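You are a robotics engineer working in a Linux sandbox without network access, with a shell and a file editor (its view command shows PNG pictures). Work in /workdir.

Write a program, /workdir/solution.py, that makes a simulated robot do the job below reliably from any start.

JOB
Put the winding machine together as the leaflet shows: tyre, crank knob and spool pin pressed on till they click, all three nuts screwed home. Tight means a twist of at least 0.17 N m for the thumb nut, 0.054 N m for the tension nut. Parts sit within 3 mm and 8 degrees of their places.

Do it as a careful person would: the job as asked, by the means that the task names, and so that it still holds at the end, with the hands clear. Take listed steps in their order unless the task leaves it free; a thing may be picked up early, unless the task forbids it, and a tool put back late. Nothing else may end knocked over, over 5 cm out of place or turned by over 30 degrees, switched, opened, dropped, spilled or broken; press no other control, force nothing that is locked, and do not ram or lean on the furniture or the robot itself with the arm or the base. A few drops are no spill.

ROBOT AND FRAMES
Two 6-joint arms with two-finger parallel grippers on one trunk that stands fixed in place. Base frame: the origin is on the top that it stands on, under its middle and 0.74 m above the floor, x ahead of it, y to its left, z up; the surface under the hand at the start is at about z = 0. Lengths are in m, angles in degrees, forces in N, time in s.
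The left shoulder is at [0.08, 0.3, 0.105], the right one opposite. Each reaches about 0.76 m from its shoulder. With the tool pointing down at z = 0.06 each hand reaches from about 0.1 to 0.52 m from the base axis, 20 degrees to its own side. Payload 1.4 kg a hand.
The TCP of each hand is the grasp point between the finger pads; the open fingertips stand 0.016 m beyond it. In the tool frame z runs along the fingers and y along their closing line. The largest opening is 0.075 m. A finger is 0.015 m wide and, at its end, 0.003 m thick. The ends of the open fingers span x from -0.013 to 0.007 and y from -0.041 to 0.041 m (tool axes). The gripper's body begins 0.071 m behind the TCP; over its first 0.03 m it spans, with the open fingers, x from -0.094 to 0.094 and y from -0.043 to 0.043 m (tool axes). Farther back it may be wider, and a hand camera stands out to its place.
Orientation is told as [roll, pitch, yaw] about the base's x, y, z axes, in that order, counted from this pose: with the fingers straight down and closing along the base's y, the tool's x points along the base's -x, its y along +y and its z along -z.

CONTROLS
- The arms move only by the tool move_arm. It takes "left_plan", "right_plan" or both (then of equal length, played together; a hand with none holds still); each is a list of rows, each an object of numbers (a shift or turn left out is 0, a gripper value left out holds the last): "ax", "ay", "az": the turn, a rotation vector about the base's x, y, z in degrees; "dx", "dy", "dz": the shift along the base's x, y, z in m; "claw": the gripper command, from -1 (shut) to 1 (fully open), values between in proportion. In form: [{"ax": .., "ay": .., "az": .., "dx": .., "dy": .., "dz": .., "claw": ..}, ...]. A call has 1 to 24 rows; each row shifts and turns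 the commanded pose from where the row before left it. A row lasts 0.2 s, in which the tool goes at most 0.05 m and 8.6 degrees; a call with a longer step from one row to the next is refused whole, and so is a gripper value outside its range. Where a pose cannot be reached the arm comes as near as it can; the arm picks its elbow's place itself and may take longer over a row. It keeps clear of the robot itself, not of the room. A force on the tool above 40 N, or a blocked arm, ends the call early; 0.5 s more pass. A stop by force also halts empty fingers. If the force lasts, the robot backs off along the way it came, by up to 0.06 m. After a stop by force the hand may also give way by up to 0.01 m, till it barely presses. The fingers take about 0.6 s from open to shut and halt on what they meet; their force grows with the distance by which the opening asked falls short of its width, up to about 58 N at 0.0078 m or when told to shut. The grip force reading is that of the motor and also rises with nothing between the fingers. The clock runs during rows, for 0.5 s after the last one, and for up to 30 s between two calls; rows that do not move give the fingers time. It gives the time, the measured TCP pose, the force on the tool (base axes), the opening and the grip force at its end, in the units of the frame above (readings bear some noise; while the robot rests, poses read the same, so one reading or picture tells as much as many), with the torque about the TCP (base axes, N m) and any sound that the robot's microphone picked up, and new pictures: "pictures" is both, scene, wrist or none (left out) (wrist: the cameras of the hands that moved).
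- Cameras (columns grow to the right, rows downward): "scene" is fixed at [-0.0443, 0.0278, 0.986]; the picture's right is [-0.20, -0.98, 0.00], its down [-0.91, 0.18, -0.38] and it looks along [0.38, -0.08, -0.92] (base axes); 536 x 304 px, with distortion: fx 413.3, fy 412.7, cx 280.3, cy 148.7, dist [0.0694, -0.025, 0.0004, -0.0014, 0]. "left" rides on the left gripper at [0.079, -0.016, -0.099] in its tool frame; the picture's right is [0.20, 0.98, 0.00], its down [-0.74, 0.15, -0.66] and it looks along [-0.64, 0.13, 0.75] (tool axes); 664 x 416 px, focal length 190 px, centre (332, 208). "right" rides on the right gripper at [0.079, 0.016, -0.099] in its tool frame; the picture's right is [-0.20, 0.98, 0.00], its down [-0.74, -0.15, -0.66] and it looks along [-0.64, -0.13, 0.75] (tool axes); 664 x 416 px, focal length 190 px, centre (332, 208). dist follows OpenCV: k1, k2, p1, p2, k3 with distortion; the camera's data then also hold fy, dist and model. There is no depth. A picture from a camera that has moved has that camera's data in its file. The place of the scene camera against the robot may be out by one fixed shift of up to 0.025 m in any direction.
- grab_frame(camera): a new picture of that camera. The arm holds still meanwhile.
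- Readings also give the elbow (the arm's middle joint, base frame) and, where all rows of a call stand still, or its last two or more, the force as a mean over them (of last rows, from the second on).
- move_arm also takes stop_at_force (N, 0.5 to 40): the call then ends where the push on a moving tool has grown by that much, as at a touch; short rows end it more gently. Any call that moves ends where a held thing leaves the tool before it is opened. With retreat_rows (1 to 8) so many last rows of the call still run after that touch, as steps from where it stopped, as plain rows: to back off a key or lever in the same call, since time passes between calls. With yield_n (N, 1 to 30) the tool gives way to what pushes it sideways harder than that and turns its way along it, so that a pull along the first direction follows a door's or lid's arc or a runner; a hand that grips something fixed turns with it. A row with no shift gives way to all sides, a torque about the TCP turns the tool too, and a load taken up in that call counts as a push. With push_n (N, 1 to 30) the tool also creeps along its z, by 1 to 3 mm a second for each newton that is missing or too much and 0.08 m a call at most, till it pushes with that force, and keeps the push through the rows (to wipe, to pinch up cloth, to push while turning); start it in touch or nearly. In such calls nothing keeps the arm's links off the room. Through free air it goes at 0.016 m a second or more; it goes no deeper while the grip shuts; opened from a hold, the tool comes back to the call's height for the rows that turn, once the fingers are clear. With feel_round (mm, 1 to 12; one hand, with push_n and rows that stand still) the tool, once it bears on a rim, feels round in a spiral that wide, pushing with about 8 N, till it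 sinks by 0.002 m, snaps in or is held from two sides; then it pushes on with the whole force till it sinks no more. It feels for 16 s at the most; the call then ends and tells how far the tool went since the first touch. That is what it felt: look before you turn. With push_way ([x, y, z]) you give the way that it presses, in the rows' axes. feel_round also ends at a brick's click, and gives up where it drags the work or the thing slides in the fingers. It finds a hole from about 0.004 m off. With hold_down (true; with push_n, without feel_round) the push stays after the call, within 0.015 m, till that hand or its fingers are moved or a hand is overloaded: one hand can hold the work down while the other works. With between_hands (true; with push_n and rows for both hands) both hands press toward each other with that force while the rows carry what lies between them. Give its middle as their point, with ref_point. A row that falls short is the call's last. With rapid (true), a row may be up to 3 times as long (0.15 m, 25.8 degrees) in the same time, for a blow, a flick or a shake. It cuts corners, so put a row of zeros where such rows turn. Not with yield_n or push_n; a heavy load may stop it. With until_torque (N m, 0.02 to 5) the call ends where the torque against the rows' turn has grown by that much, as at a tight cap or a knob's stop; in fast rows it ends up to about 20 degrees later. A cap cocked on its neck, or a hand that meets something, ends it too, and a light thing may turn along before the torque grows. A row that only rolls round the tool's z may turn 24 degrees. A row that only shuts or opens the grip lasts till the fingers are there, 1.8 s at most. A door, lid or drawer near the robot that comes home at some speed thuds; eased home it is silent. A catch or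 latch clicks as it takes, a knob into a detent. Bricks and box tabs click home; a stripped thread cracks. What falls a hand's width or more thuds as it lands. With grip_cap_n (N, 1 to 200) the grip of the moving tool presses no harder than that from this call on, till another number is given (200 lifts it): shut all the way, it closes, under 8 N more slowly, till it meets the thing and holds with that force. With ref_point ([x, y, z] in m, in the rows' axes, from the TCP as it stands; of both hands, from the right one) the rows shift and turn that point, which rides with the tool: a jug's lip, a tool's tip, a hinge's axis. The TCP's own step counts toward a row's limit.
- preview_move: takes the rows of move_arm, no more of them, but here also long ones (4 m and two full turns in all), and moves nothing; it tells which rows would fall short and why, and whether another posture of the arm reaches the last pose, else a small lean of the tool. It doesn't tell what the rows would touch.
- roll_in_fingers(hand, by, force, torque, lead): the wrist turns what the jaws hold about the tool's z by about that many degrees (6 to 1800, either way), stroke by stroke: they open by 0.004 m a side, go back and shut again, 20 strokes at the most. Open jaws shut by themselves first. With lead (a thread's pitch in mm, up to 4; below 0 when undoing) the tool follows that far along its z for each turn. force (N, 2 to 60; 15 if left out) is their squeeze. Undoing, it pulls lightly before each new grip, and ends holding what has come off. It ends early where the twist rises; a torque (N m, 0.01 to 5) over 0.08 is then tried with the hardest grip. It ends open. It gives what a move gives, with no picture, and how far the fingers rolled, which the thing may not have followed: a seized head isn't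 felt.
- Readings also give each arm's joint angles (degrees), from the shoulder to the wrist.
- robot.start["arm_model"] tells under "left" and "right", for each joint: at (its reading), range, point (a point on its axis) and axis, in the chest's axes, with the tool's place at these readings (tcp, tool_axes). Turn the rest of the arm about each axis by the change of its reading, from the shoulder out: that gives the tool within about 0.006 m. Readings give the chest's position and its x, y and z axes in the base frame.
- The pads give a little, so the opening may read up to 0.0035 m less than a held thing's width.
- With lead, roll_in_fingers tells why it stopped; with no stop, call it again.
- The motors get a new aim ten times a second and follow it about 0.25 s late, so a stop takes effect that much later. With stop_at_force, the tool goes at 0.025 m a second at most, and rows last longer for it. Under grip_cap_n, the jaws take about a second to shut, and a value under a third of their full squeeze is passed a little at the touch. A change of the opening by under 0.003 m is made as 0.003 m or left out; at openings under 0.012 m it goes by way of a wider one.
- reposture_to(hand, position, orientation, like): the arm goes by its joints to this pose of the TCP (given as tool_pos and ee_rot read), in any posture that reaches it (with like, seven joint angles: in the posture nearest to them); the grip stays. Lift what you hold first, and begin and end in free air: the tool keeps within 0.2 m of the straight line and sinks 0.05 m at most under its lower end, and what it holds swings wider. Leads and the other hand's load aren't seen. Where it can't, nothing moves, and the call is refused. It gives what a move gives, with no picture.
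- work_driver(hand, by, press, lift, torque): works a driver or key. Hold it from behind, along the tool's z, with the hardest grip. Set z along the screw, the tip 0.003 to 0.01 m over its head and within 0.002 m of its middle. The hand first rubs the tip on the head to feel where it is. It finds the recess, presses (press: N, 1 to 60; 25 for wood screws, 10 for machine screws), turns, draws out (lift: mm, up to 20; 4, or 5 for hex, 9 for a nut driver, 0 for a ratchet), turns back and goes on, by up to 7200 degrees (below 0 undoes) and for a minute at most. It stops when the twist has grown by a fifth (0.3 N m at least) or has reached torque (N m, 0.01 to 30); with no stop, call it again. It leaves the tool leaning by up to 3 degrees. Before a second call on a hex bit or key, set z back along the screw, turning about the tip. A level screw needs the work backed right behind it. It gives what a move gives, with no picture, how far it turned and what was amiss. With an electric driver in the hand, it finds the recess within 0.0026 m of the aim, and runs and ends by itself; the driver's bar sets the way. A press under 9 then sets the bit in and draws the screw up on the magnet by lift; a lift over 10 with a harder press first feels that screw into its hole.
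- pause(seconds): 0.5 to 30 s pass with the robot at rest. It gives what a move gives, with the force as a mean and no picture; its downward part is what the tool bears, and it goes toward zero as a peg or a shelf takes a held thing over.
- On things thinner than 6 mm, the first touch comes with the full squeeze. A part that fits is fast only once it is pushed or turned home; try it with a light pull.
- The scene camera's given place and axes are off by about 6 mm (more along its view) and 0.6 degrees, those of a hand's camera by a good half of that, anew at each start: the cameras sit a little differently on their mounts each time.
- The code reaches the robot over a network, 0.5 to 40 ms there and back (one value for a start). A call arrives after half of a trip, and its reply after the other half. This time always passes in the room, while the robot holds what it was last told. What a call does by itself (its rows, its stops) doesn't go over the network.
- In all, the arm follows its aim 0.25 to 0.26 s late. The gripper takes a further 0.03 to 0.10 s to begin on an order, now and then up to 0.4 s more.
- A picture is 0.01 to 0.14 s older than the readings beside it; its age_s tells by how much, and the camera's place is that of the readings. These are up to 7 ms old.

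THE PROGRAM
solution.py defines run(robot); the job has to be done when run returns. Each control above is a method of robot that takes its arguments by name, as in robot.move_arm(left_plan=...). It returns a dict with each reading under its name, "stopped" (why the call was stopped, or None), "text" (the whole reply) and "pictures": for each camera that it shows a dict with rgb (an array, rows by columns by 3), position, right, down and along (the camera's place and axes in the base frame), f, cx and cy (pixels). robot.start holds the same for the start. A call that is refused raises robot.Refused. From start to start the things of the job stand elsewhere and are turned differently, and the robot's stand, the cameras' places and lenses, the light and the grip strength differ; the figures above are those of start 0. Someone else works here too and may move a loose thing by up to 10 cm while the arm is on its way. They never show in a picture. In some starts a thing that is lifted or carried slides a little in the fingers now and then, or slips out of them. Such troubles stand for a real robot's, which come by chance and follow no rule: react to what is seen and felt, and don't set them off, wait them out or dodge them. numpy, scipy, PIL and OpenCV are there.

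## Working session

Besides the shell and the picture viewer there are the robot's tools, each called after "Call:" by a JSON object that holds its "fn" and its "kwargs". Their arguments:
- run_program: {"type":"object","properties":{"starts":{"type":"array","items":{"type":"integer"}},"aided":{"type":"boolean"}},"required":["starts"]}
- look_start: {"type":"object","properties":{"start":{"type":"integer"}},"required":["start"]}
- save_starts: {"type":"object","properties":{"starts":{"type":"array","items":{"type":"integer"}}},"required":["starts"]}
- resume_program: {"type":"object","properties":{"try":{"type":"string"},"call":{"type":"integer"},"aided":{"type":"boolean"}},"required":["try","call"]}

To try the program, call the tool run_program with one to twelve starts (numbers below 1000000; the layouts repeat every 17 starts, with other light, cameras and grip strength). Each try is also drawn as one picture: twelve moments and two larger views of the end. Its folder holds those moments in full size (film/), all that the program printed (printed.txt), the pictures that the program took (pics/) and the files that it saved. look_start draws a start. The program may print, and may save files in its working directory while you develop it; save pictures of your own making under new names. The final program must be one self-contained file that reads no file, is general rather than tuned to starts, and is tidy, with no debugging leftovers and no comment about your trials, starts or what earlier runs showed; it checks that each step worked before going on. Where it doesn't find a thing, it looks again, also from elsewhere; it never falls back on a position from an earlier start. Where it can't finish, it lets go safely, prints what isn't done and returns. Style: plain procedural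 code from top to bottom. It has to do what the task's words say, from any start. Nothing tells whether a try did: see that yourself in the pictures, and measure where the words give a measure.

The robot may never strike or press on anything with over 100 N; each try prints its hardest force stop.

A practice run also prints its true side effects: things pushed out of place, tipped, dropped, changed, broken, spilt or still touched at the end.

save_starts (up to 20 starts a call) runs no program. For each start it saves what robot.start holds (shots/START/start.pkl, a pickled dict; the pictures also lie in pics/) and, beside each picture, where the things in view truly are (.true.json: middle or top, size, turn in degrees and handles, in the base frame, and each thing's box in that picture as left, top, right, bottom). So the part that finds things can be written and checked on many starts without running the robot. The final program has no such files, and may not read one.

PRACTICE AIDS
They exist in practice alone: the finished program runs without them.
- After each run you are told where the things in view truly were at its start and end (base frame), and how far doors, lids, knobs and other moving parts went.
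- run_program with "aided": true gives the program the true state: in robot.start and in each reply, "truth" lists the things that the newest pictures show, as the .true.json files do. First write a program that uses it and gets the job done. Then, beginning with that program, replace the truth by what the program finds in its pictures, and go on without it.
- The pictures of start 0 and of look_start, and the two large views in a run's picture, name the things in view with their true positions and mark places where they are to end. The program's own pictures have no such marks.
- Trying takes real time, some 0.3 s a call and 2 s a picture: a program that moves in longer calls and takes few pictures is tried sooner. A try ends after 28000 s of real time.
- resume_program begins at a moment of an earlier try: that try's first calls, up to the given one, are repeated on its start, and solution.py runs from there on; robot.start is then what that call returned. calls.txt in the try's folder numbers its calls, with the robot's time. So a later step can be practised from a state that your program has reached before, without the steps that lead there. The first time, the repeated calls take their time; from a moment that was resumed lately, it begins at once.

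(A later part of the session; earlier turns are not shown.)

Call:
{"fn": "run_program", "kwargs": {"starts": [35,36,37,38,39,40,41,42,44,46,47,48], "aided": true}}

```text
start 35: the program did not end by itself; ended at 1446 s after 1249 calls; force stops 0; side effects: wind post is still touched; picture: runs/028_start35/film.png
truly, at the start (base frame, m): winding machine base middle [0.333, 0.016, 0.027], turned 153.0 degrees; winder spindle middle [0.136, 0.261, 0.023], turned -90.0 degrees; drive wheel middle [0.332, -0.206, 0.029], turned -79.0 degrees; spacer middle [0.241, -0.274, 0.016], turned 22.0 degrees; spacer middle [0.318, -0.301, 0.016], turned 65.0 degrees; bearing bar middle [0.421, -0.245, 0.017], turned -79.0 degrees; crank arm middle [0.249, -0.229, 0.016], turned 6.0 degrees; steel bobbin middle [0.26, 0.316, 0.012], turned 114.0 degrees; tension disc middle [0.364, 0.32, 0.016], turned -92.0 degrees; tension disc middle [0.361, 0.258, 0.016], turned -92.0 degrees; winder spool middle [0.41, 0.327, 0.028], turned 173.0 degrees; rubber tyre middle [0.349, 0.212, 0.011], turned 35.0 degrees; thumb nut middle [0.472, -0.257, 0.009], turned 28.0 degrees; thumb nut middle [0.37, -0.281, 0.013], turned -160.0 degrees; crank knob middle [0.323, 0.293, 0.014], turned 63.0 degrees; tension nut middle [0.456, 0.246, 0.013], turned 136.0 degrees
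truly, at the end (base frame, m): winding machine base middle [0.25, 0.003, 0.027], turned 170.0 degrees; winder spindle middle [0.279, 0.02, 0.037], turned -128.0 degrees; drive wheel middle [0.229, 0.03, 0.037], turned -45.0 degrees; bearing bar middle [0.249, 0.026, 0.038], turned 170.0 degrees; crank arm middle [0.22, 0.039, 0.059], turned 135.0 degrees; steel bobbin middle [0.26, 0.314, 0.012], turned 114.0 degrees; tension disc middle [0.288, -0.042, 0.031], turned -153.0 degrees; tension disc middle [0.288, -0.042, 0.025], turned -132.0 degrees; winder spool middle [0.409, 0.325, 0.028], turned 173.0 degrees; thumb nut middle [0.325, 0.012, 0.049], turned 41.0 degrees; thumb nut middle [0.173, 0.04, 0.049], turned -32.0 degrees; crank knob middle [0.208, 0.05, 0.071], turned 169.0 degrees; tension nut middle [0.288, -0.042, 0.042], turned 95.0 degrees; spool pin middle [0.188, -0.027, 0.049], turned -141.0 degrees; wheel tray middle [0.338, -0.261, 0.007], turned -79.0 degrees; spindle tray middle [0.36, 0.255, 0.009], turned -92.0 degrees

start 36: the program ran to its end; ended at 488 s after 380 calls; force stops 0; side effects: none; picture: runs/028_start36/film.png
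truly, at the start (base frame, m): winding machine base middle [0.353, 0.118, 0.027], turned -107.0 degrees; drive wheel middle [0.348, -0.087, 0.029], turned -87.0 degrees; spacer middle [0.452, -0.281, 0.008], turned 11.0 degrees; spacer middle [0.382, -0.223, 0.016], turned -66.0 degrees; bearing bar middle [0.431, -0.138, 0.017], turned -87.0 degrees; crank arm middle [0.268, -0.089, 0.016], turned -87.0 degrees; tension disc middle [0.351, 0.417, 0.016], turned -90.0 degrees; tension disc middle [0.351, 0.355, 0.016], turned -90.0 degrees; winder spool middle [0.425, 0.426, 0.028], turned -101.0 degrees; rubber tyre middle [0.306, 0.31, 0.011], turned -64.0 degrees; thumb nut middle [0.256, -0.229, 0.013], turned -116.0 degrees; thumb nut middle [0.315, -0.221, 0.013], turned 149.0 degrees; crank knob middle [0.201, 0.34, 0.008], turned 153.0 degrees; tension nut middle [0.393, 0.287, 0.013], turned 57.0 degrees; spool pin middle [0.428, 0.375, 0.013], turned -134.0 degrees; spindle tray middle [0.351, 0.355, 0.009], turned -90.0 degrees
truly, at the end (base frame, m): winding machine base middle [0.179, 0.064, 0.027], turned -70.0 degrees; winder spindle middle [0.15, 0.08, 0.037], turned 111.0 degrees; drive wheel middle [0.168, 0.032, 0.037], turned -46.0 degrees; spacer middle [0.452, -0.281, 0.008], turned 11.0 degrees; spacer middle [0.134, 0.124, 0.024], turned 29.0 degrees; bearing bar middle [0.431, -0.14, 0.017], turned -86.0 degrees; crank arm middle [0.19, -0.032, 0.024], turned -77.0 degrees; steel bobbin middle [0.171, 0.385, 0.006], turned -118.0 degrees; tension disc middle [0.351, 0.417, 0.016], turned -90.0 degrees; tension disc middle [0.351, 0.355, 0.016], turned -90.0 degrees; winder spool middle [0.425, 0.426, 0.028], turned -101.0 degrees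; rubber tyre middle [0.15, 0.08, 0.021], turned -130.0 degrees; thumb nut middle [0.258, -0.234, 0.013], turned -115.0 degrees; thumb nut middle [0.317, -0.225, 0.013], turned 150.0 degrees; crank knob middle [0.201, 0.34, 0.008], turned 153.0 degrees; tension nut middle [0.393, 0.287, 0.013], turned 57.0 degrees

start 37: the program ran to its end; ended at 630 s after 490 calls; force stops 0; side effects: none; picture: runs/028_start37/film.png
truly, at the start (base frame, m): winding machine base middle [0.349, 0.076, 0.027], turned -6.0 degrees; winder spindle middle [0.153, 0.263, 0.023], turned -143.0 degrees; drive wheel middle [0.352, -0.135, 0.029], turned -90.0 degrees; spacer middle [0.301, -0.288, 0.016], turned 123.0 degrees; spacer middle [0.362, -0.224, 0.016], turned -111.0 degrees; bearing bar middle [0.432, -0.19, 0.017], turned -90.0 degrees; crank arm middle [0.272, -0.133, 0.016], turned -90.0 degrees; steel bobbin middle [0.193, 0.352, 0.006], turned -100.0 degrees; tension disc middle [0.347, 0.362, 0.016], turned -90.0 degrees; tension disc middle [0.347, 0.3, 0.016], turned -90.0 degrees; winder spool middle [0.426, 0.378, 0.028], turned 22.0 degrees; rubber tyre middle [0.301, 0.383, 0.011], turned -152.0 degrees; thumb nut middle [0.247, -0.286, 0.013], turned -27.0 degrees; thumb nut middle [0.214, -0.129, 0.007], turned 123.0 degrees; crank knob middle [0.278, 0.321, 0.014], turned 158.0 degrees; tension nut middle [0.448, 0.261, 0.013], turned -179.0 degrees
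truly, at the end (base frame, m): winding machine base middle [0.246, 0.053, 0.027], turned -17.0 degrees; winder spindle middle [0.215, 0.04, 0.037], turned -156.0 degrees; drive wheel middle [0.265, 0.025, 0.037], turned -60.0 degrees; bearing bar middle [0.245, 0.031, 0.038], turned -17.0 degrees; crank arm middle [0.272, -0.133, 0.016], turned -90.0 degrees; steel bobbin middle [0.193, 0.352, 0.006], turned -100.0 degrees; tension disc middle [0.347, 0.362, 0.016], turned -90.0 degrees; tension disc middle [0.347, 0.3, 0.016], turned -90.0 degrees; winder spool middle [0.426, 0.378, 0.028], turned 22.0 degrees; rubber tyre middle [0.215, 0.04, 0.021], turned -124.0 degrees; thumb nut middle [0.171, 0.053, 0.049], turned 48.0 degrees; thumb nut middle [0.214, -0.129, 0.007], turned 123.0 degrees; crank knob middle [0.278, 0.321, 0.014], turned 158.0 degrees; tension nut middle [0.448, 0.261, 0.013], turned -179.0 degrees; spool pin middle [0.321, 0.232, 0.013], turned -26.0 degrees; spindle tray middle [0.347, 0.3, 0.009], turned -90.0 degrees

start 38: the program did not end by itself; ended at 1422 s after 1171 calls; force stops 0; side effects: wind post is still touched; picture: runs/028_start38/film.png
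truly, at the start (base frame, m): winding machine base middle [0.366, 0.12, 0.027], turned -176.0 degrees; winder spindle middle [0.304, 0.426, 0.029], turned -67.0 degrees; drive wheel middle [0.352, -0.09, 0.029], turned -90.0 degrees; spacer middle [0.215, -0.146, 0.01], turned 45.0 degrees; spacer middle [0.285, -0.095, 0.016], turned -141.0 degrees; bearing bar middle [0.432, -0.145, 0.017], turned -90.0 degrees; crank arm middle [0.24, -0.227, 0.016], turned 94.0 degrees; steel bobbin middle [0.186, 0.39, 0.006], turned 91.0 degrees; tension disc middle [0.354, 0.405, 0.016], turned -92.0 degrees; tension disc middle [0.352, 0.343, 0.016], turned -92.0 degrees; winder spool middle [0.247, 0.267, 0.028], turned 96.0 degrees; rubber tyre middle [0.296, 0.29, 0.011], turned 7.0 degrees; thumb nut middle [0.328, -0.169, 0.013], turned -98.0 degrees; thumb nut middle [0.311, -0.228, 0.013], turned -123.0 degrees; crank knob middle [0.296, 0.331, 0.014], turned -148.0 degrees; tension nut middle [0.453, 0.301, 0.013], turned -129.0 degrees
truly, at the end (base frame, m): winding machine base middle [0.215, 0.04, 0.027], turned -166.0 degrees; winder spindle middle [0.234, 0.067, 0.037], turned -153.0 degrees; drive wheel middle [0.184, 0.055, 0.037], turned -75.0 degrees; bearing bar middle [0.204, 0.059, 0.038], turned -166.0 degrees; crank arm middle [0.172, 0.052, 0.059], turned -165.0 degrees; steel bobbin middle [0.186, 0.39, 0.006], turned 91.0 degrees; tension disc middle [0.267, 0.013, 0.031], turned -161.0 degrees; tension disc middle [0.267, 0.013, 0.025], turned -147.0 degrees; winder spool middle [0.247, 0.267, 0.028], turned 96.0 degrees; thumb nut middle [0.13, 0.041, 0.049], turned -46.0 degrees; thumb nut middle [0.279, 0.078, 0.049], turned -105.0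 degrees; crank knob middle [0.156, 0.048, 0.071], turned -131.0 degrees; tension nut middle [0.267, 0.014, 0.042], turned 175.0 degrees; spool pin middle [0.173, -0.017, 0.051], turned -133.0 degrees; wheel tray middle [0.347, -0.145, 0.007], turned -90.0 degrees; spindle tray middle [0.352, 0.344, 0.009], turned -92.0 degrees

start 39: the program ran to its end; ended at 1228 s after 1005 calls; force stops 0; side effects: none; picture: runs/028_start39/film.png
truly, at the start (base frame, m): winding machine base middle [0.289, -0.004, 0.027], turned 1.0 degrees; winder spindle middle [0.267, 0.238, 0.029], turned 157.0 degrees; drive wheel middle [0.344, -0.18, 0.029], turned -87.0 degrees; spacer middle [0.339, -0.293, 0.016], turned 83.0 degrees; spacer middle [0.262, -0.321, 0.016], turned 92.0 degrees; bearing bar middle [0.427, -0.23, 0.017], turned -87.0 degrees; crank arm middle [0.264, -0.182, 0.016], turned -87.0 degrees; steel bobbin middle [0.309, 0.251, 0.012], turned -163.0 degrees; tension disc middle [0.347, 0.312, 0.016], turned -90.0 degrees; tension disc middle [0.347, 0.25, 0.016], turned -90.0 degrees; winder spool middle [0.403, 0.311, 0.028], turned 162.0 degrees; rubber tyre middle [0.14, 0.257, 0.005], turned -83.0 degrees; thumb nut middle [0.279, -0.259, 0.013], turned -87.0 degrees; thumb nut middle [0.313, -0.331, 0.013], turned -6.0 degrees; crank knob middle [0.264, 0.312, 0.014], turned 144.0 degrees; tension nut middle [0.437, 0.198, 0.013], turned -73.0 degrees
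truly, at the end (base frame, m): winding machine base middle [0.254, 0.039, 0.027], turned -16.0 degrees; winder spindle middle [0.223, 0.025, 0.037], turned 111.0 degrees; drive wheel middle [0.273, 0.011, 0.037], turned -22.0 degrees; bearing bar middle [0.252, 0.017, 0.038], turned -16.0 degrees; crank arm middle [0.285, 0.006, 0.059], turned -22.0 degrees; steel bobbin middle [0.224, 0.025, 0.052], turned 103.0 degrees; tension disc middle [0.221, 0.088, 0.025], turned -164.0 degrees; tension disc middle [0.221, 0.088, 0.031], turned -130.0 degrees; winder spool middle [0.319, 0.065, 0.048], turned 119.0 degrees; rubber tyre middle [0.223, 0.025, 0.021], turned -110.0 degrees; thumb nut middle [0.179, 0.038, 0.049], turned -56.0 degrees; thumb nut middle [0.327, -0.005, 0.049], turned 94.0 degrees; crank knob middle [0.3, 0.0, 0.071], turned 153.0 degrees; tension nut middle [0.221, 0.088, 0.042], turned -113.0 degrees; spool pin middle [0.318, 0.064, 0.043], turned -130.0 degrees; spindle tray middle [0.347, 0.25, 0.009], turned -90.0 degrees

start 40: the program ran to its end; ended at 1203 s after 944 calls; force stops 0; side effects: none; picture: runs/028_start40/film.png
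truly, at the start (base frame, m): winding machine base middle [0.389, 0.024, 0.027], turned 16.0 degrees; winder spindle middle [0.365, 0.186, 0.029], turned -88.0 degrees; drive wheel middle [0.321, -0.214, 0.029], turned -85.0 degrees; spacer middle [0.233, -0.201, 0.016], turned -23.0 degrees; spacer middle [0.364, -0.123, 0.01], turned -156.0 degrees; bearing bar middle [0.406, -0.263, 0.017], turned -85.0 degrees; crank arm middle [0.35, -0.334, 0.016], turned 30.0 degrees; steel bobbin middle [0.275, 0.24, 0.012], turned 71.0 degrees; tension disc middle [0.361, 0.31, 0.016], turned -88.0 degrees; tension disc middle [0.363, 0.248, 0.016], turned -88.0 degrees; winder spool middle [0.439, 0.313, 0.028], turned -88.0 degrees; rubber tyre middle [0.151, 0.247, 0.005], turned -173.0 degrees; thumb nut middle [0.474, -0.283, 0.007], turned -81.0 degrees; thumb nut middle [0.255, -0.331, 0.013], turned -50.0 degrees; crank knob middle [0.163, 0.32, 0.008], turned -168.0 degrees; tension nut middle [0.271, 0.172, 0.013], turned 61.0 degrees
truly, at the end (base frame, m): winding machine base middle [0.204, -0.002, 0.027], turned -81.0 degrees; drive wheel middle [0.186, -0.031, 0.037], turned -77.0 degrees; bearing bar middle [0.183, -0.011, 0.038], turned -81.0 degrees; crank arm middle [0.189, -0.043, 0.059], turned -77.0 degrees; steel bobbin middle [0.178, 0.02, 0.052], turned 83.0 degrees; tension disc middle [0.234, 0.048, 0.025], turned -125.0 degrees; tension disc middle [0.234, 0.048, 0.031], turned -131.0 degrees; winder spool middle [0.253, -0.05, 0.048], turned -151.0 degrees; thumb nut middle [0.194, -0.087, 0.049], turned -135.0 degrees; thumb nut middle [0.171, 0.066, 0.049], turned 15.0 degrees; crank knob middle [0.193, -0.059, 0.071], turned 156.0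 degrees; tension nut middle [0.234, 0.048, 0.042], turned -42.0 degrees; spool pin middle [0.253, -0.05, 0.043], turned -65.0 degrees; wheel tray middle [0.321, -0.27, 0.007], turned -85.0 degrees; spindle tray middle [0.365, 0.248, 0.009], turned -88.0 degrees; yellow t-shirt middle [0.341, 0.557, 0.032], its own corners (two of the hem, then the upper outer ends) [[0.337, 0.636, 0.001], [0.345, 0.564, 0.001], [0.243, 0.508, 0.001], [0.418, 0.612, 0.001]], the middle of its top edge [0.318, 0.473, 0.005], 20% lying open

start 41: the program ran to its end; ended at 1268 s after 1009 calls; force stops 1, the hardest at 44 N; side effects: none; picture: runs/028_start41/film.png
truly, at the start (base frame, m): winding machine base middle [0.292, -0.023, 0.027], turned -177.0 degrees; winder spindle middle [0.305, 0.144, 0.029], turned 110.0 degrees; drive wheel middle [0.378, -0.229, 0.029], turned -108.0 degrees; spacer middle [0.302, -0.244, 0.016], turned -40.0 degrees; spacer middle [0.256, -0.3, 0.016], turned 84.0 degrees; bearing bar middle [0.45, -0.282, 0.017], turned -97.0 degrees; crank arm middle [0.366, -0.359, 0.016], turned 167.0 degrees; steel bobbin middle [0.185, 0.244, 0.006], turned -53.0 degrees; tension disc middle [0.352, 0.259, 0.016], turned -90.0 degrees; tension disc middle [0.352, 0.197, 0.016], turned -90.0 degrees; winder spool middle [0.435, 0.132, 0.028], turned -180.0 degrees; rubber tyre middle [0.157, 0.17, 0.005], turned 138.0 degrees; thumb nut middle [0.235, -0.249, 0.007], turned -141.0 degrees; thumb nut middle [0.252, -0.352, 0.013], turned 11.0 degrees; crank knob middle [0.255, 0.188, 0.014], turned -121.0 degrees; tension nut middle [0.397, 0.174, 0.013], turned 65.0 degrees
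truly, at the end (base frame, m): winding machine base middle [0.252, -0.014, 0.027], turned -176.0 degrees; winder spindle middle [0.275, 0.01, 0.037], turned 88.0 degrees; drive wheel middle [0.224, 0.006, 0.037], turned -83.0 degrees; bearing bar middle [0.244, 0.007, 0.038], turned -176.0 degrees; crank arm middle [0.211, 0.004, 0.059], turned -173.0 degrees; steel bobbin middle [0.275, 0.01, 0.052], turned -157.0 degrees; tension disc middle [0.299, -0.049, 0.025], turned -131.0 degrees; tension disc middle [0.299, -0.049, 0.031], turned -131.0 degrees; winder spool middle [0.199, -0.061, 0.048], turned 111.0 degrees; thumb nut middle [0.168, 0.001, 0.049], turned -79.0 degrees; thumb nut middle [0.322, 0.013, 0.049], turned 8.0 degrees; crank knob middle [0.195, 0.002, 0.071], turned 180.0 degrees; tension nut middle [0.299, -0.049, 0.042], turned 40.0 degrees; spool pin middle [0.2, -0.06, 0.043], turned 33.0 degrees; yellow t-shirt middle [0.341, 0.507, 0.032], its own corners (two of the hem, then the upper outer ends) [[0.337, 0.586, 0.001], [0.345, 0.514, 0.001], [0.243, 0.458, 0.001], [0.418, 0.562, 0.001]], the middle of its top edge [0.318, 0.423, 0.005], 20% lying open; wheel tray middle [0.366, -0.273, 0.007], turned -97.0 degrees

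start 42: the program ran to its end; ended at 1204 s after 943 calls; force stops 0; side effects: none; picture: runs/028_start42/film.png
truly, at the start (base frame, m): winding machine base middle [0.291, 0.011, 0.027], turned -124.0 degrees; winder spindle middle [0.277, 0.334, 0.029], turned -25.0 degrees; drive wheel middle [0.322, -0.196, 0.029], turned -87.0 degrees; spacer middle [0.252, -0.325, 0.016], turned -175.0 degrees; spacer middle [0.219, -0.253, 0.016], turned -96.0 degrees; bearing bar middle [0.405, -0.247, 0.017], turned -87.0 degrees; crank arm middle [0.242, -0.197, 0.016], turned -87.0 degrees; steel bobbin middle [0.26, 0.273, 0.012], turned 96.0 degrees; tension disc middle [0.347, 0.312, 0.016], turned -90.0 degrees; tension disc middle [0.347, 0.25, 0.016], turned -90.0 degrees; winder spool middle [0.433, 0.249, 0.028], turned -134.0 degrees; rubber tyre middle [0.245, 0.212, 0.011], turned -176.0 degrees; thumb nut middle [0.256, -0.274, 0.013], turned -87.0 degrees; thumb nut middle [0.352, -0.314, 0.013], turned -169.0 degrees; crank knob middle [0.173, 0.21, 0.008], turned -160.0 degrees; tension nut middle [0.377, 0.196, 0.013], turned 171.0 degrees
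truly, at the end (base frame, m): winding machine base middle [0.204, 0.021, 0.027], turned -77.0 degrees; drive wheel middle [0.188, -0.009, 0.037], turned -72.0 degrees; bearing bar middle [0.183, 0.012, 0.038], turned -77.0 degrees; crank arm middle [0.199, -0.025, 0.061], turned -66.0 degrees; steel bobbin middle [0.177, 0.042, 0.052], turned 108.0 degrees; tension disc middle [0.231, 0.074, 0.025], turned -164.0 degrees; tension disc middle [0.231, 0.073, 0.031], turned -130.0 degrees; winder spool middle [0.258, -0.023, 0.048], turned 166.0 degrees; thumb nut middle [0.201, -0.063, 0.049], turned -67.0 degrees; thumb nut middle [0.166, 0.087, 0.049], turned -118.0 degrees; crank knob middle [0.207, -0.044, 0.065], turned -144.0 degrees; tension nut middle [0.231, 0.074, 0.042], turned 131.0 degrees; spool pin middle [0.257, -0.022, 0.043], turned -145.0 degrees; spindle tray middle [0.348, 0.25, 0.009], turned -90.0 degrees; wheel tray middle [0.32, -0.251, 0.007], turned -87.0 degrees; yellow t-shirt middle [0.341, 0.557, 0.032], its own corners (two of the hem, then the upper outer ends) [[0.337, 0.636, 0.001], [0.345, 0.564, 0.001], [0.243, 0.508, 0.001], [0.418, 0.612, 0.001]], the middle of its top edge [0.318, 0.473, 0.005], 20% lying open

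start 44: the program ran to its end; ended at 1371 s after 1061 calls; force stops 0; side effects: none; picture: runs/028_start44/film.png
truly, at the start (base frame, m): winding machine base middle [0.285, 0.134, 0.027], turned 10.0 degrees; winder spindle middle [0.151, 0.301, 0.023], turned -145.0 degrees; drive wheel middle [0.37, -0.125, 0.029], turned -100.0 degrees; spacer middle [0.309, -0.095, 0.016], turned -99.0 degrees; bearing bar middle [0.44, -0.193, 0.017], turned -100.0 degrees; crank arm middle [0.289, -0.155, 0.016], turned -93.0 degrees; steel bobbin middle [0.254, 0.4, 0.012], turned 45.0 degrees; tension disc middle [0.356, 0.399, 0.016], turned -92.0 degrees; tension disc middle [0.355, 0.337, 0.016], turned -92.0 degrees; winder spool middle [0.434, 0.381, 0.028], turned 20.0 degrees; thumb nut middle [0.218, -0.202, 0.007], turned -23.0 degrees; thumb nut middle [0.324, -0.202, 0.013], turned 65.0 degrees; crank knob middle [0.302, 0.415, 0.014], turned 31.0 degrees; tension nut middle [0.397, 0.258, 0.013], turned -27.0 degrees; spool pin middle [0.464, 0.289, 0.014], turned -27.0 degrees; spindle tray middle [0.355, 0.337, 0.009], turned -92.0 degrees
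truly, at the end (base frame, m): winding machine base middle [0.214, 0.087, 0.027], turned -28.0 degrees; winder spindle middle [0.182, 0.08, 0.037], turned -129.0 degrees; drive wheel middle [0.227, 0.056, 0.037], turned -28.0 degrees; bearing bar middle [0.208, 0.065, 0.038], turned -28.0 degrees; crank arm middle [0.238, 0.049, 0.059], turned -28.0 degrees; steel bobbin middle [0.182, 0.08, 0.052], turned -89.0 degrees; tension disc middle [0.192, 0.142, 0.031], turned -143.0 degrees; winder spool middle [0.283, 0.099, 0.048], turned -41.0 degrees; rubber tyre middle [0.182, 0.08, 0.021], turned -21.0 degrees; thumb nut middle [0.14, 0.102, 0.049], turned -129.0 degrees; thumb nut middle [0.276, 0.029, 0.049], turned 167.0 degrees; crank knob middle [0.252, 0.042, 0.071], turned 28.0 degrees; tension nut middle [0.192, 0.142, 0.042], turned -154.0 degrees; spool pin middle [0.282, 0.099, 0.043], turned 119.0 degrees; spindle tray middle [0.354, 0.337, 0.009], turned -92.0 degrees; wheel tray middle [0.356, -0.178, 0.007], turned -100.0 degrees

start 46: the program ran to its end; ended at 792 s after 600 calls; force stops 0; side effects: none; picture: runs/028_start46/film.png
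truly, at the start (base frame, m): winding machine base middle [0.298, 0.096, 0.027], turned -95.0 degrees; winder spindle middle [0.247, 0.302, 0.029], turned -146.0 degrees; drive wheel middle [0.352, -0.09, 0.029], turned -90.0 degrees; spacer middle [0.32, -0.209, 0.016], turned 144.0 degrees; spacer middle [0.377, -0.269, 0.01], turned -80.0 degrees; bearing bar middle [0.432, -0.145, 0.017], turned -90.0 degrees; crank arm middle [0.367, -0.205, 0.016], turned 112.0 degrees; steel bobbin middle [0.262, 0.371, 0.012], turned -19.0 degrees; tension disc middle [0.347, 0.412, 0.016], turned -90.0 degrees; tension disc middle [0.347, 0.35, 0.016], turned -90.0 degrees; winder spool middle [0.431, 0.427, 0.028], turned 46.0 degrees; rubber tyre middle [0.295, 0.298, 0.011], turned -100.0 degrees; thumb nut middle [0.248, -0.169, 0.013], turned 24.0 degrees; thumb nut middle [0.315, -0.159, 0.013], turned -4.0 degrees; crank knob middle [0.166, 0.352, 0.008], turned 17.0 degrees; tension nut middle [0.479, 0.29, 0.01], turned 103.0 degrees
truly, at the end (base frame, m): winding machine base middle [0.184, 0.068, 0.027], turned -57.0 degrees; winder spindle middle [0.151, 0.078, 0.037], turned 116.0 degrees; drive wheel middle [0.179, 0.035, 0.037], turned -47.0 degrees; bearing bar middle [0.168, 0.052, 0.038], turned -57.0 degrees; crank arm middle [0.367, -0.205, 0.016], turned 112.0 degrees; steel bobbin middle [0.262, 0.371, 0.012], turned -19.0 degrees; tension disc middle [0.347, 0.412, 0.016], turned -90.0 degrees; tension disc middle [0.347, 0.35, 0.016], turned -90.0 degrees; winder spool middle [0.431, 0.427, 0.028], turned 46.0 degrees; rubber tyre middle [0.151, 0.078, 0.021], turned -168.0 degrees; thumb nut middle [0.209, -0.013, 0.049], turned 53.0 degrees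; thumb nut middle [0.126, 0.117, 0.049], turned 24.0 degrees; crank knob middle [0.166, 0.352, 0.008], turned 17.0 degrees; tension nut middle [0.479, 0.29, 0.01], turned 103.0 degrees; spool pin middle [0.384, 0.37, 0.013], turned -54.0 degrees; spindle tray middle [0.347, 0.35, 0.009], turned -90.0 degrees

start 47: the program ran to its end; ended at 1328 s after 1064 calls; force stops 0; side effects: none; picture: runs/028_start47/film.png
truly, at the start (base frame, m): winding machine base middle [0.342, -0.028, 0.027], turned 160.0 degrees; winder spindle middle [0.357, 0.144, 0.029], turned -175.0 degrees; drive wheel middle [0.356, -0.218, 0.029], turned -88.0 degrees; spacer middle [0.336, -0.287, 0.016], turned -178.0 degrees; spacer middle [0.251, -0.37, 0.016], turned -155.0 degrees; bearing bar middle [0.438, -0.27, 0.017], turned -88.0 degrees; crank arm middle [0.276, -0.219, 0.016], turned -88.0 degrees; steel bobbin middle [0.159, 0.285, 0.006], turned -44.0 degrees; tension disc middle [0.353, 0.276, 0.016], turned -92.0 degrees; tension disc middle [0.35, 0.214, 0.016], turned -92.0 degrees; winder spool middle [0.45, 0.289, 0.028], turned -174.0 degrees; rubber tyre middle [0.31, 0.161, 0.011], turned -119.0 degrees; thumb nut middle [0.289, -0.296, 0.013], turned -88.0 degrees; thumb nut middle [0.352, -0.325, 0.013], turned 140.0 degrees; crank knob middle [0.22, 0.23, 0.008], turned 163.0 degrees; tension nut middle [0.449, 0.218, 0.013], turned 136.0 degrees
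truly, at the end (base frame, m): winding machine base middle [0.246, 0.013, 0.027], turned 176.0 degrees; winder spindle middle [0.273, 0.033, 0.037], turned 162.0 degrees; drive wheel middle [0.222, 0.037, 0.037], turned -9.0 degrees; bearing bar middle [0.242, 0.035, 0.038], turned 176.0 degrees; crank arm middle [0.209, 0.039, 0.059], turned 171.0 degrees; steel bobbin middle [0.273, 0.033, 0.052], turned -170.0 degrees; tension disc middle [0.289, -0.028, 0.025], turned -150.0 degrees; tension disc middle [0.288, -0.028, 0.031], turned -134.0 degrees; winder spool middle [0.188, -0.025, 0.048], turned 87.0 degrees; thumb nut middle [0.32, 0.03, 0.049], turned -62.0 degrees; thumb nut middle [0.166, 0.041, 0.049], turned -171.0 degrees; crank knob middle [0.193, 0.041, 0.071], turned -111.0 degrees; tension nut middle [0.288, -0.028, 0.042], turned 81.0 degrees; spool pin middle [0.188, -0.024, 0.043], turned -27.0 degrees; yellow t-shirt middle [0.341, 0.507, 0.032], its own corners (two of the hem, then the upper outer ends) [[0.337, 0.586, 0.001], [0.345, 0.514, 0.001], [0.243, 0.458, 0.001], [0.418, 0.562, 0.001]], the middle of its top edge [0.318, 0.423, 0.005], 20% lying open; wheel tray middle [0.353, -0.274, 0.007], turned -88.0 degrees

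start 48: the program ran to its end; ended at 1320 s after 1050 calls; force stops 0; side effects: none; picture: runs/028_start48/film.png
truly, at the start (base frame, m): winding machine base middle [0.239, -0.089, 0.027], turned -28.0 degrees; winder spindle middle [0.214, 0.161, 0.029], turned 30.0 degrees; drive wheel middle [0.281, -0.284, 0.029], turned -88.0 degrees; spacer middle [0.321, -0.413, 0.016], turned -154.0 degrees; bearing bar middle [0.363, -0.335, 0.017], turned -88.0 degrees; crank arm middle [0.205, -0.325, 0.016], turned -13.0 degrees; steel bobbin middle [0.302, 0.11, 0.012], turned 126.0 degrees; tension disc middle [0.297, 0.212, 0.016], turned -90.0 degrees; tension disc middle [0.297, 0.15, 0.016], turned -90.0 degrees; winder spool middle [0.375, 0.212, 0.028], turned -90.0 degrees; rubber tyre middle [0.084, 0.155, 0.005], turned 155.0 degrees; thumb nut middle [0.295, -0.368, 0.013], turned 60.0 degrees; thumb nut middle [0.245, -0.381, 0.013], turned 52.0 degrees; crank knob middle [0.139, 0.119, 0.008], turned 173.0 degrees; tension nut middle [0.343, 0.088, 0.013], turned -165.0 degrees; spool pin middle [0.202, 0.081, 0.015], turned 154.0 degrees
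truly, at the end (base frame, m): winding machine base middle [0.202, -0.043, 0.027], turned -20.0 degrees; winder spindle middle [0.171, -0.055, 0.037], turned 1.0 degrees; drive wheel middle [0.219, -0.072, 0.037], turned -28.0 degrees; spacer middle [0.127, -0.039, 0.024], turned -54.0 degrees; bearing bar middle [0.199, -0.065, 0.038], turned -20.0 degrees; crank arm middle [0.231, -0.078, 0.059], turned -28.0 degrees; steel bobbin middle [0.171, -0.055, 0.052], turned 94.0 degrees; tension disc middle [0.173, 0.009, 0.031], turned -130.0 degrees; winder spool middle [0.268, -0.021, 0.048], turned -108.0 degrees; rubber tyre middle [0.171, -0.055, 0.021], turned 125.0 degrees; thumb nut middle [0.127, -0.039, 0.049], turned 127.0 degrees; thumb nut middle [0.272, -0.091, 0.049], turned 89.0 degrees; crank knob middle [0.245, -0.086, 0.071], turned 149.0 degrees; tension nut middle [0.173, 0.009, 0.042], turned 155.0 degrees; spool pin middle [0.268, -0.021, 0.043], turned 8.0 degrees; yellow t-shirt middle [0.291, 0.457, 0.032], its own corners (two of the hem, then the upper outer ends) [[0.287, 0.536, 0.001], [0.295, 0.464, 0.001], [0.193, 0.408, 0.001], [0.368, 0.512, 0.001]], the middle of its top edge [0.268, 0.373, 0.005], 20% lying open
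```

```bash
cd /workdir; ls; ls runs 2>/dev/null | tail -15; cat tmp/sum.sh; wc -l src/*
```

```text
dev
pics
runs
shots
solution.py
src
start0
tmp
026_start6
026_start9
027_start13
028_start35
028_start36
028_start37
028_start38
028_start39
028_start40
028_start41
028_start42
028_start44
028_start46
028_start47
028_start48
#!/bin/bash
# usage: sum.sh run from to
grep -v "^  #\|^  shot\|roll tip\|base found\|^learn\|^  miss" runs/$1/log.txt | awk -v a="$2" -v b="$3" '$0~a{f=1} b!=""&&$0~b{f=0} f' | sed -e "s/array(//g; s/np.float64//g; s/'//g; s/previews: //; s/opening: /op/; s/hover: /hv/; s/direct: /d/; s/  */ /g" | sed -E 's/([0-9]\.[0-9]{2})[0-9]+/\1/g' | cut -c1-${4:-190}
   162 src/p1_geo.py
    79 src/p2_shapes.py
   149 src/p3_see.py
   189 src/p4_arm.py
   213 src/p5_move.py
   109 src/p6_base.py
   248 src/p7_find.py
   224 src/p8_plan.py
   433 src/p9_handle.py
   275 src/pa_job.py
  2081 total
```

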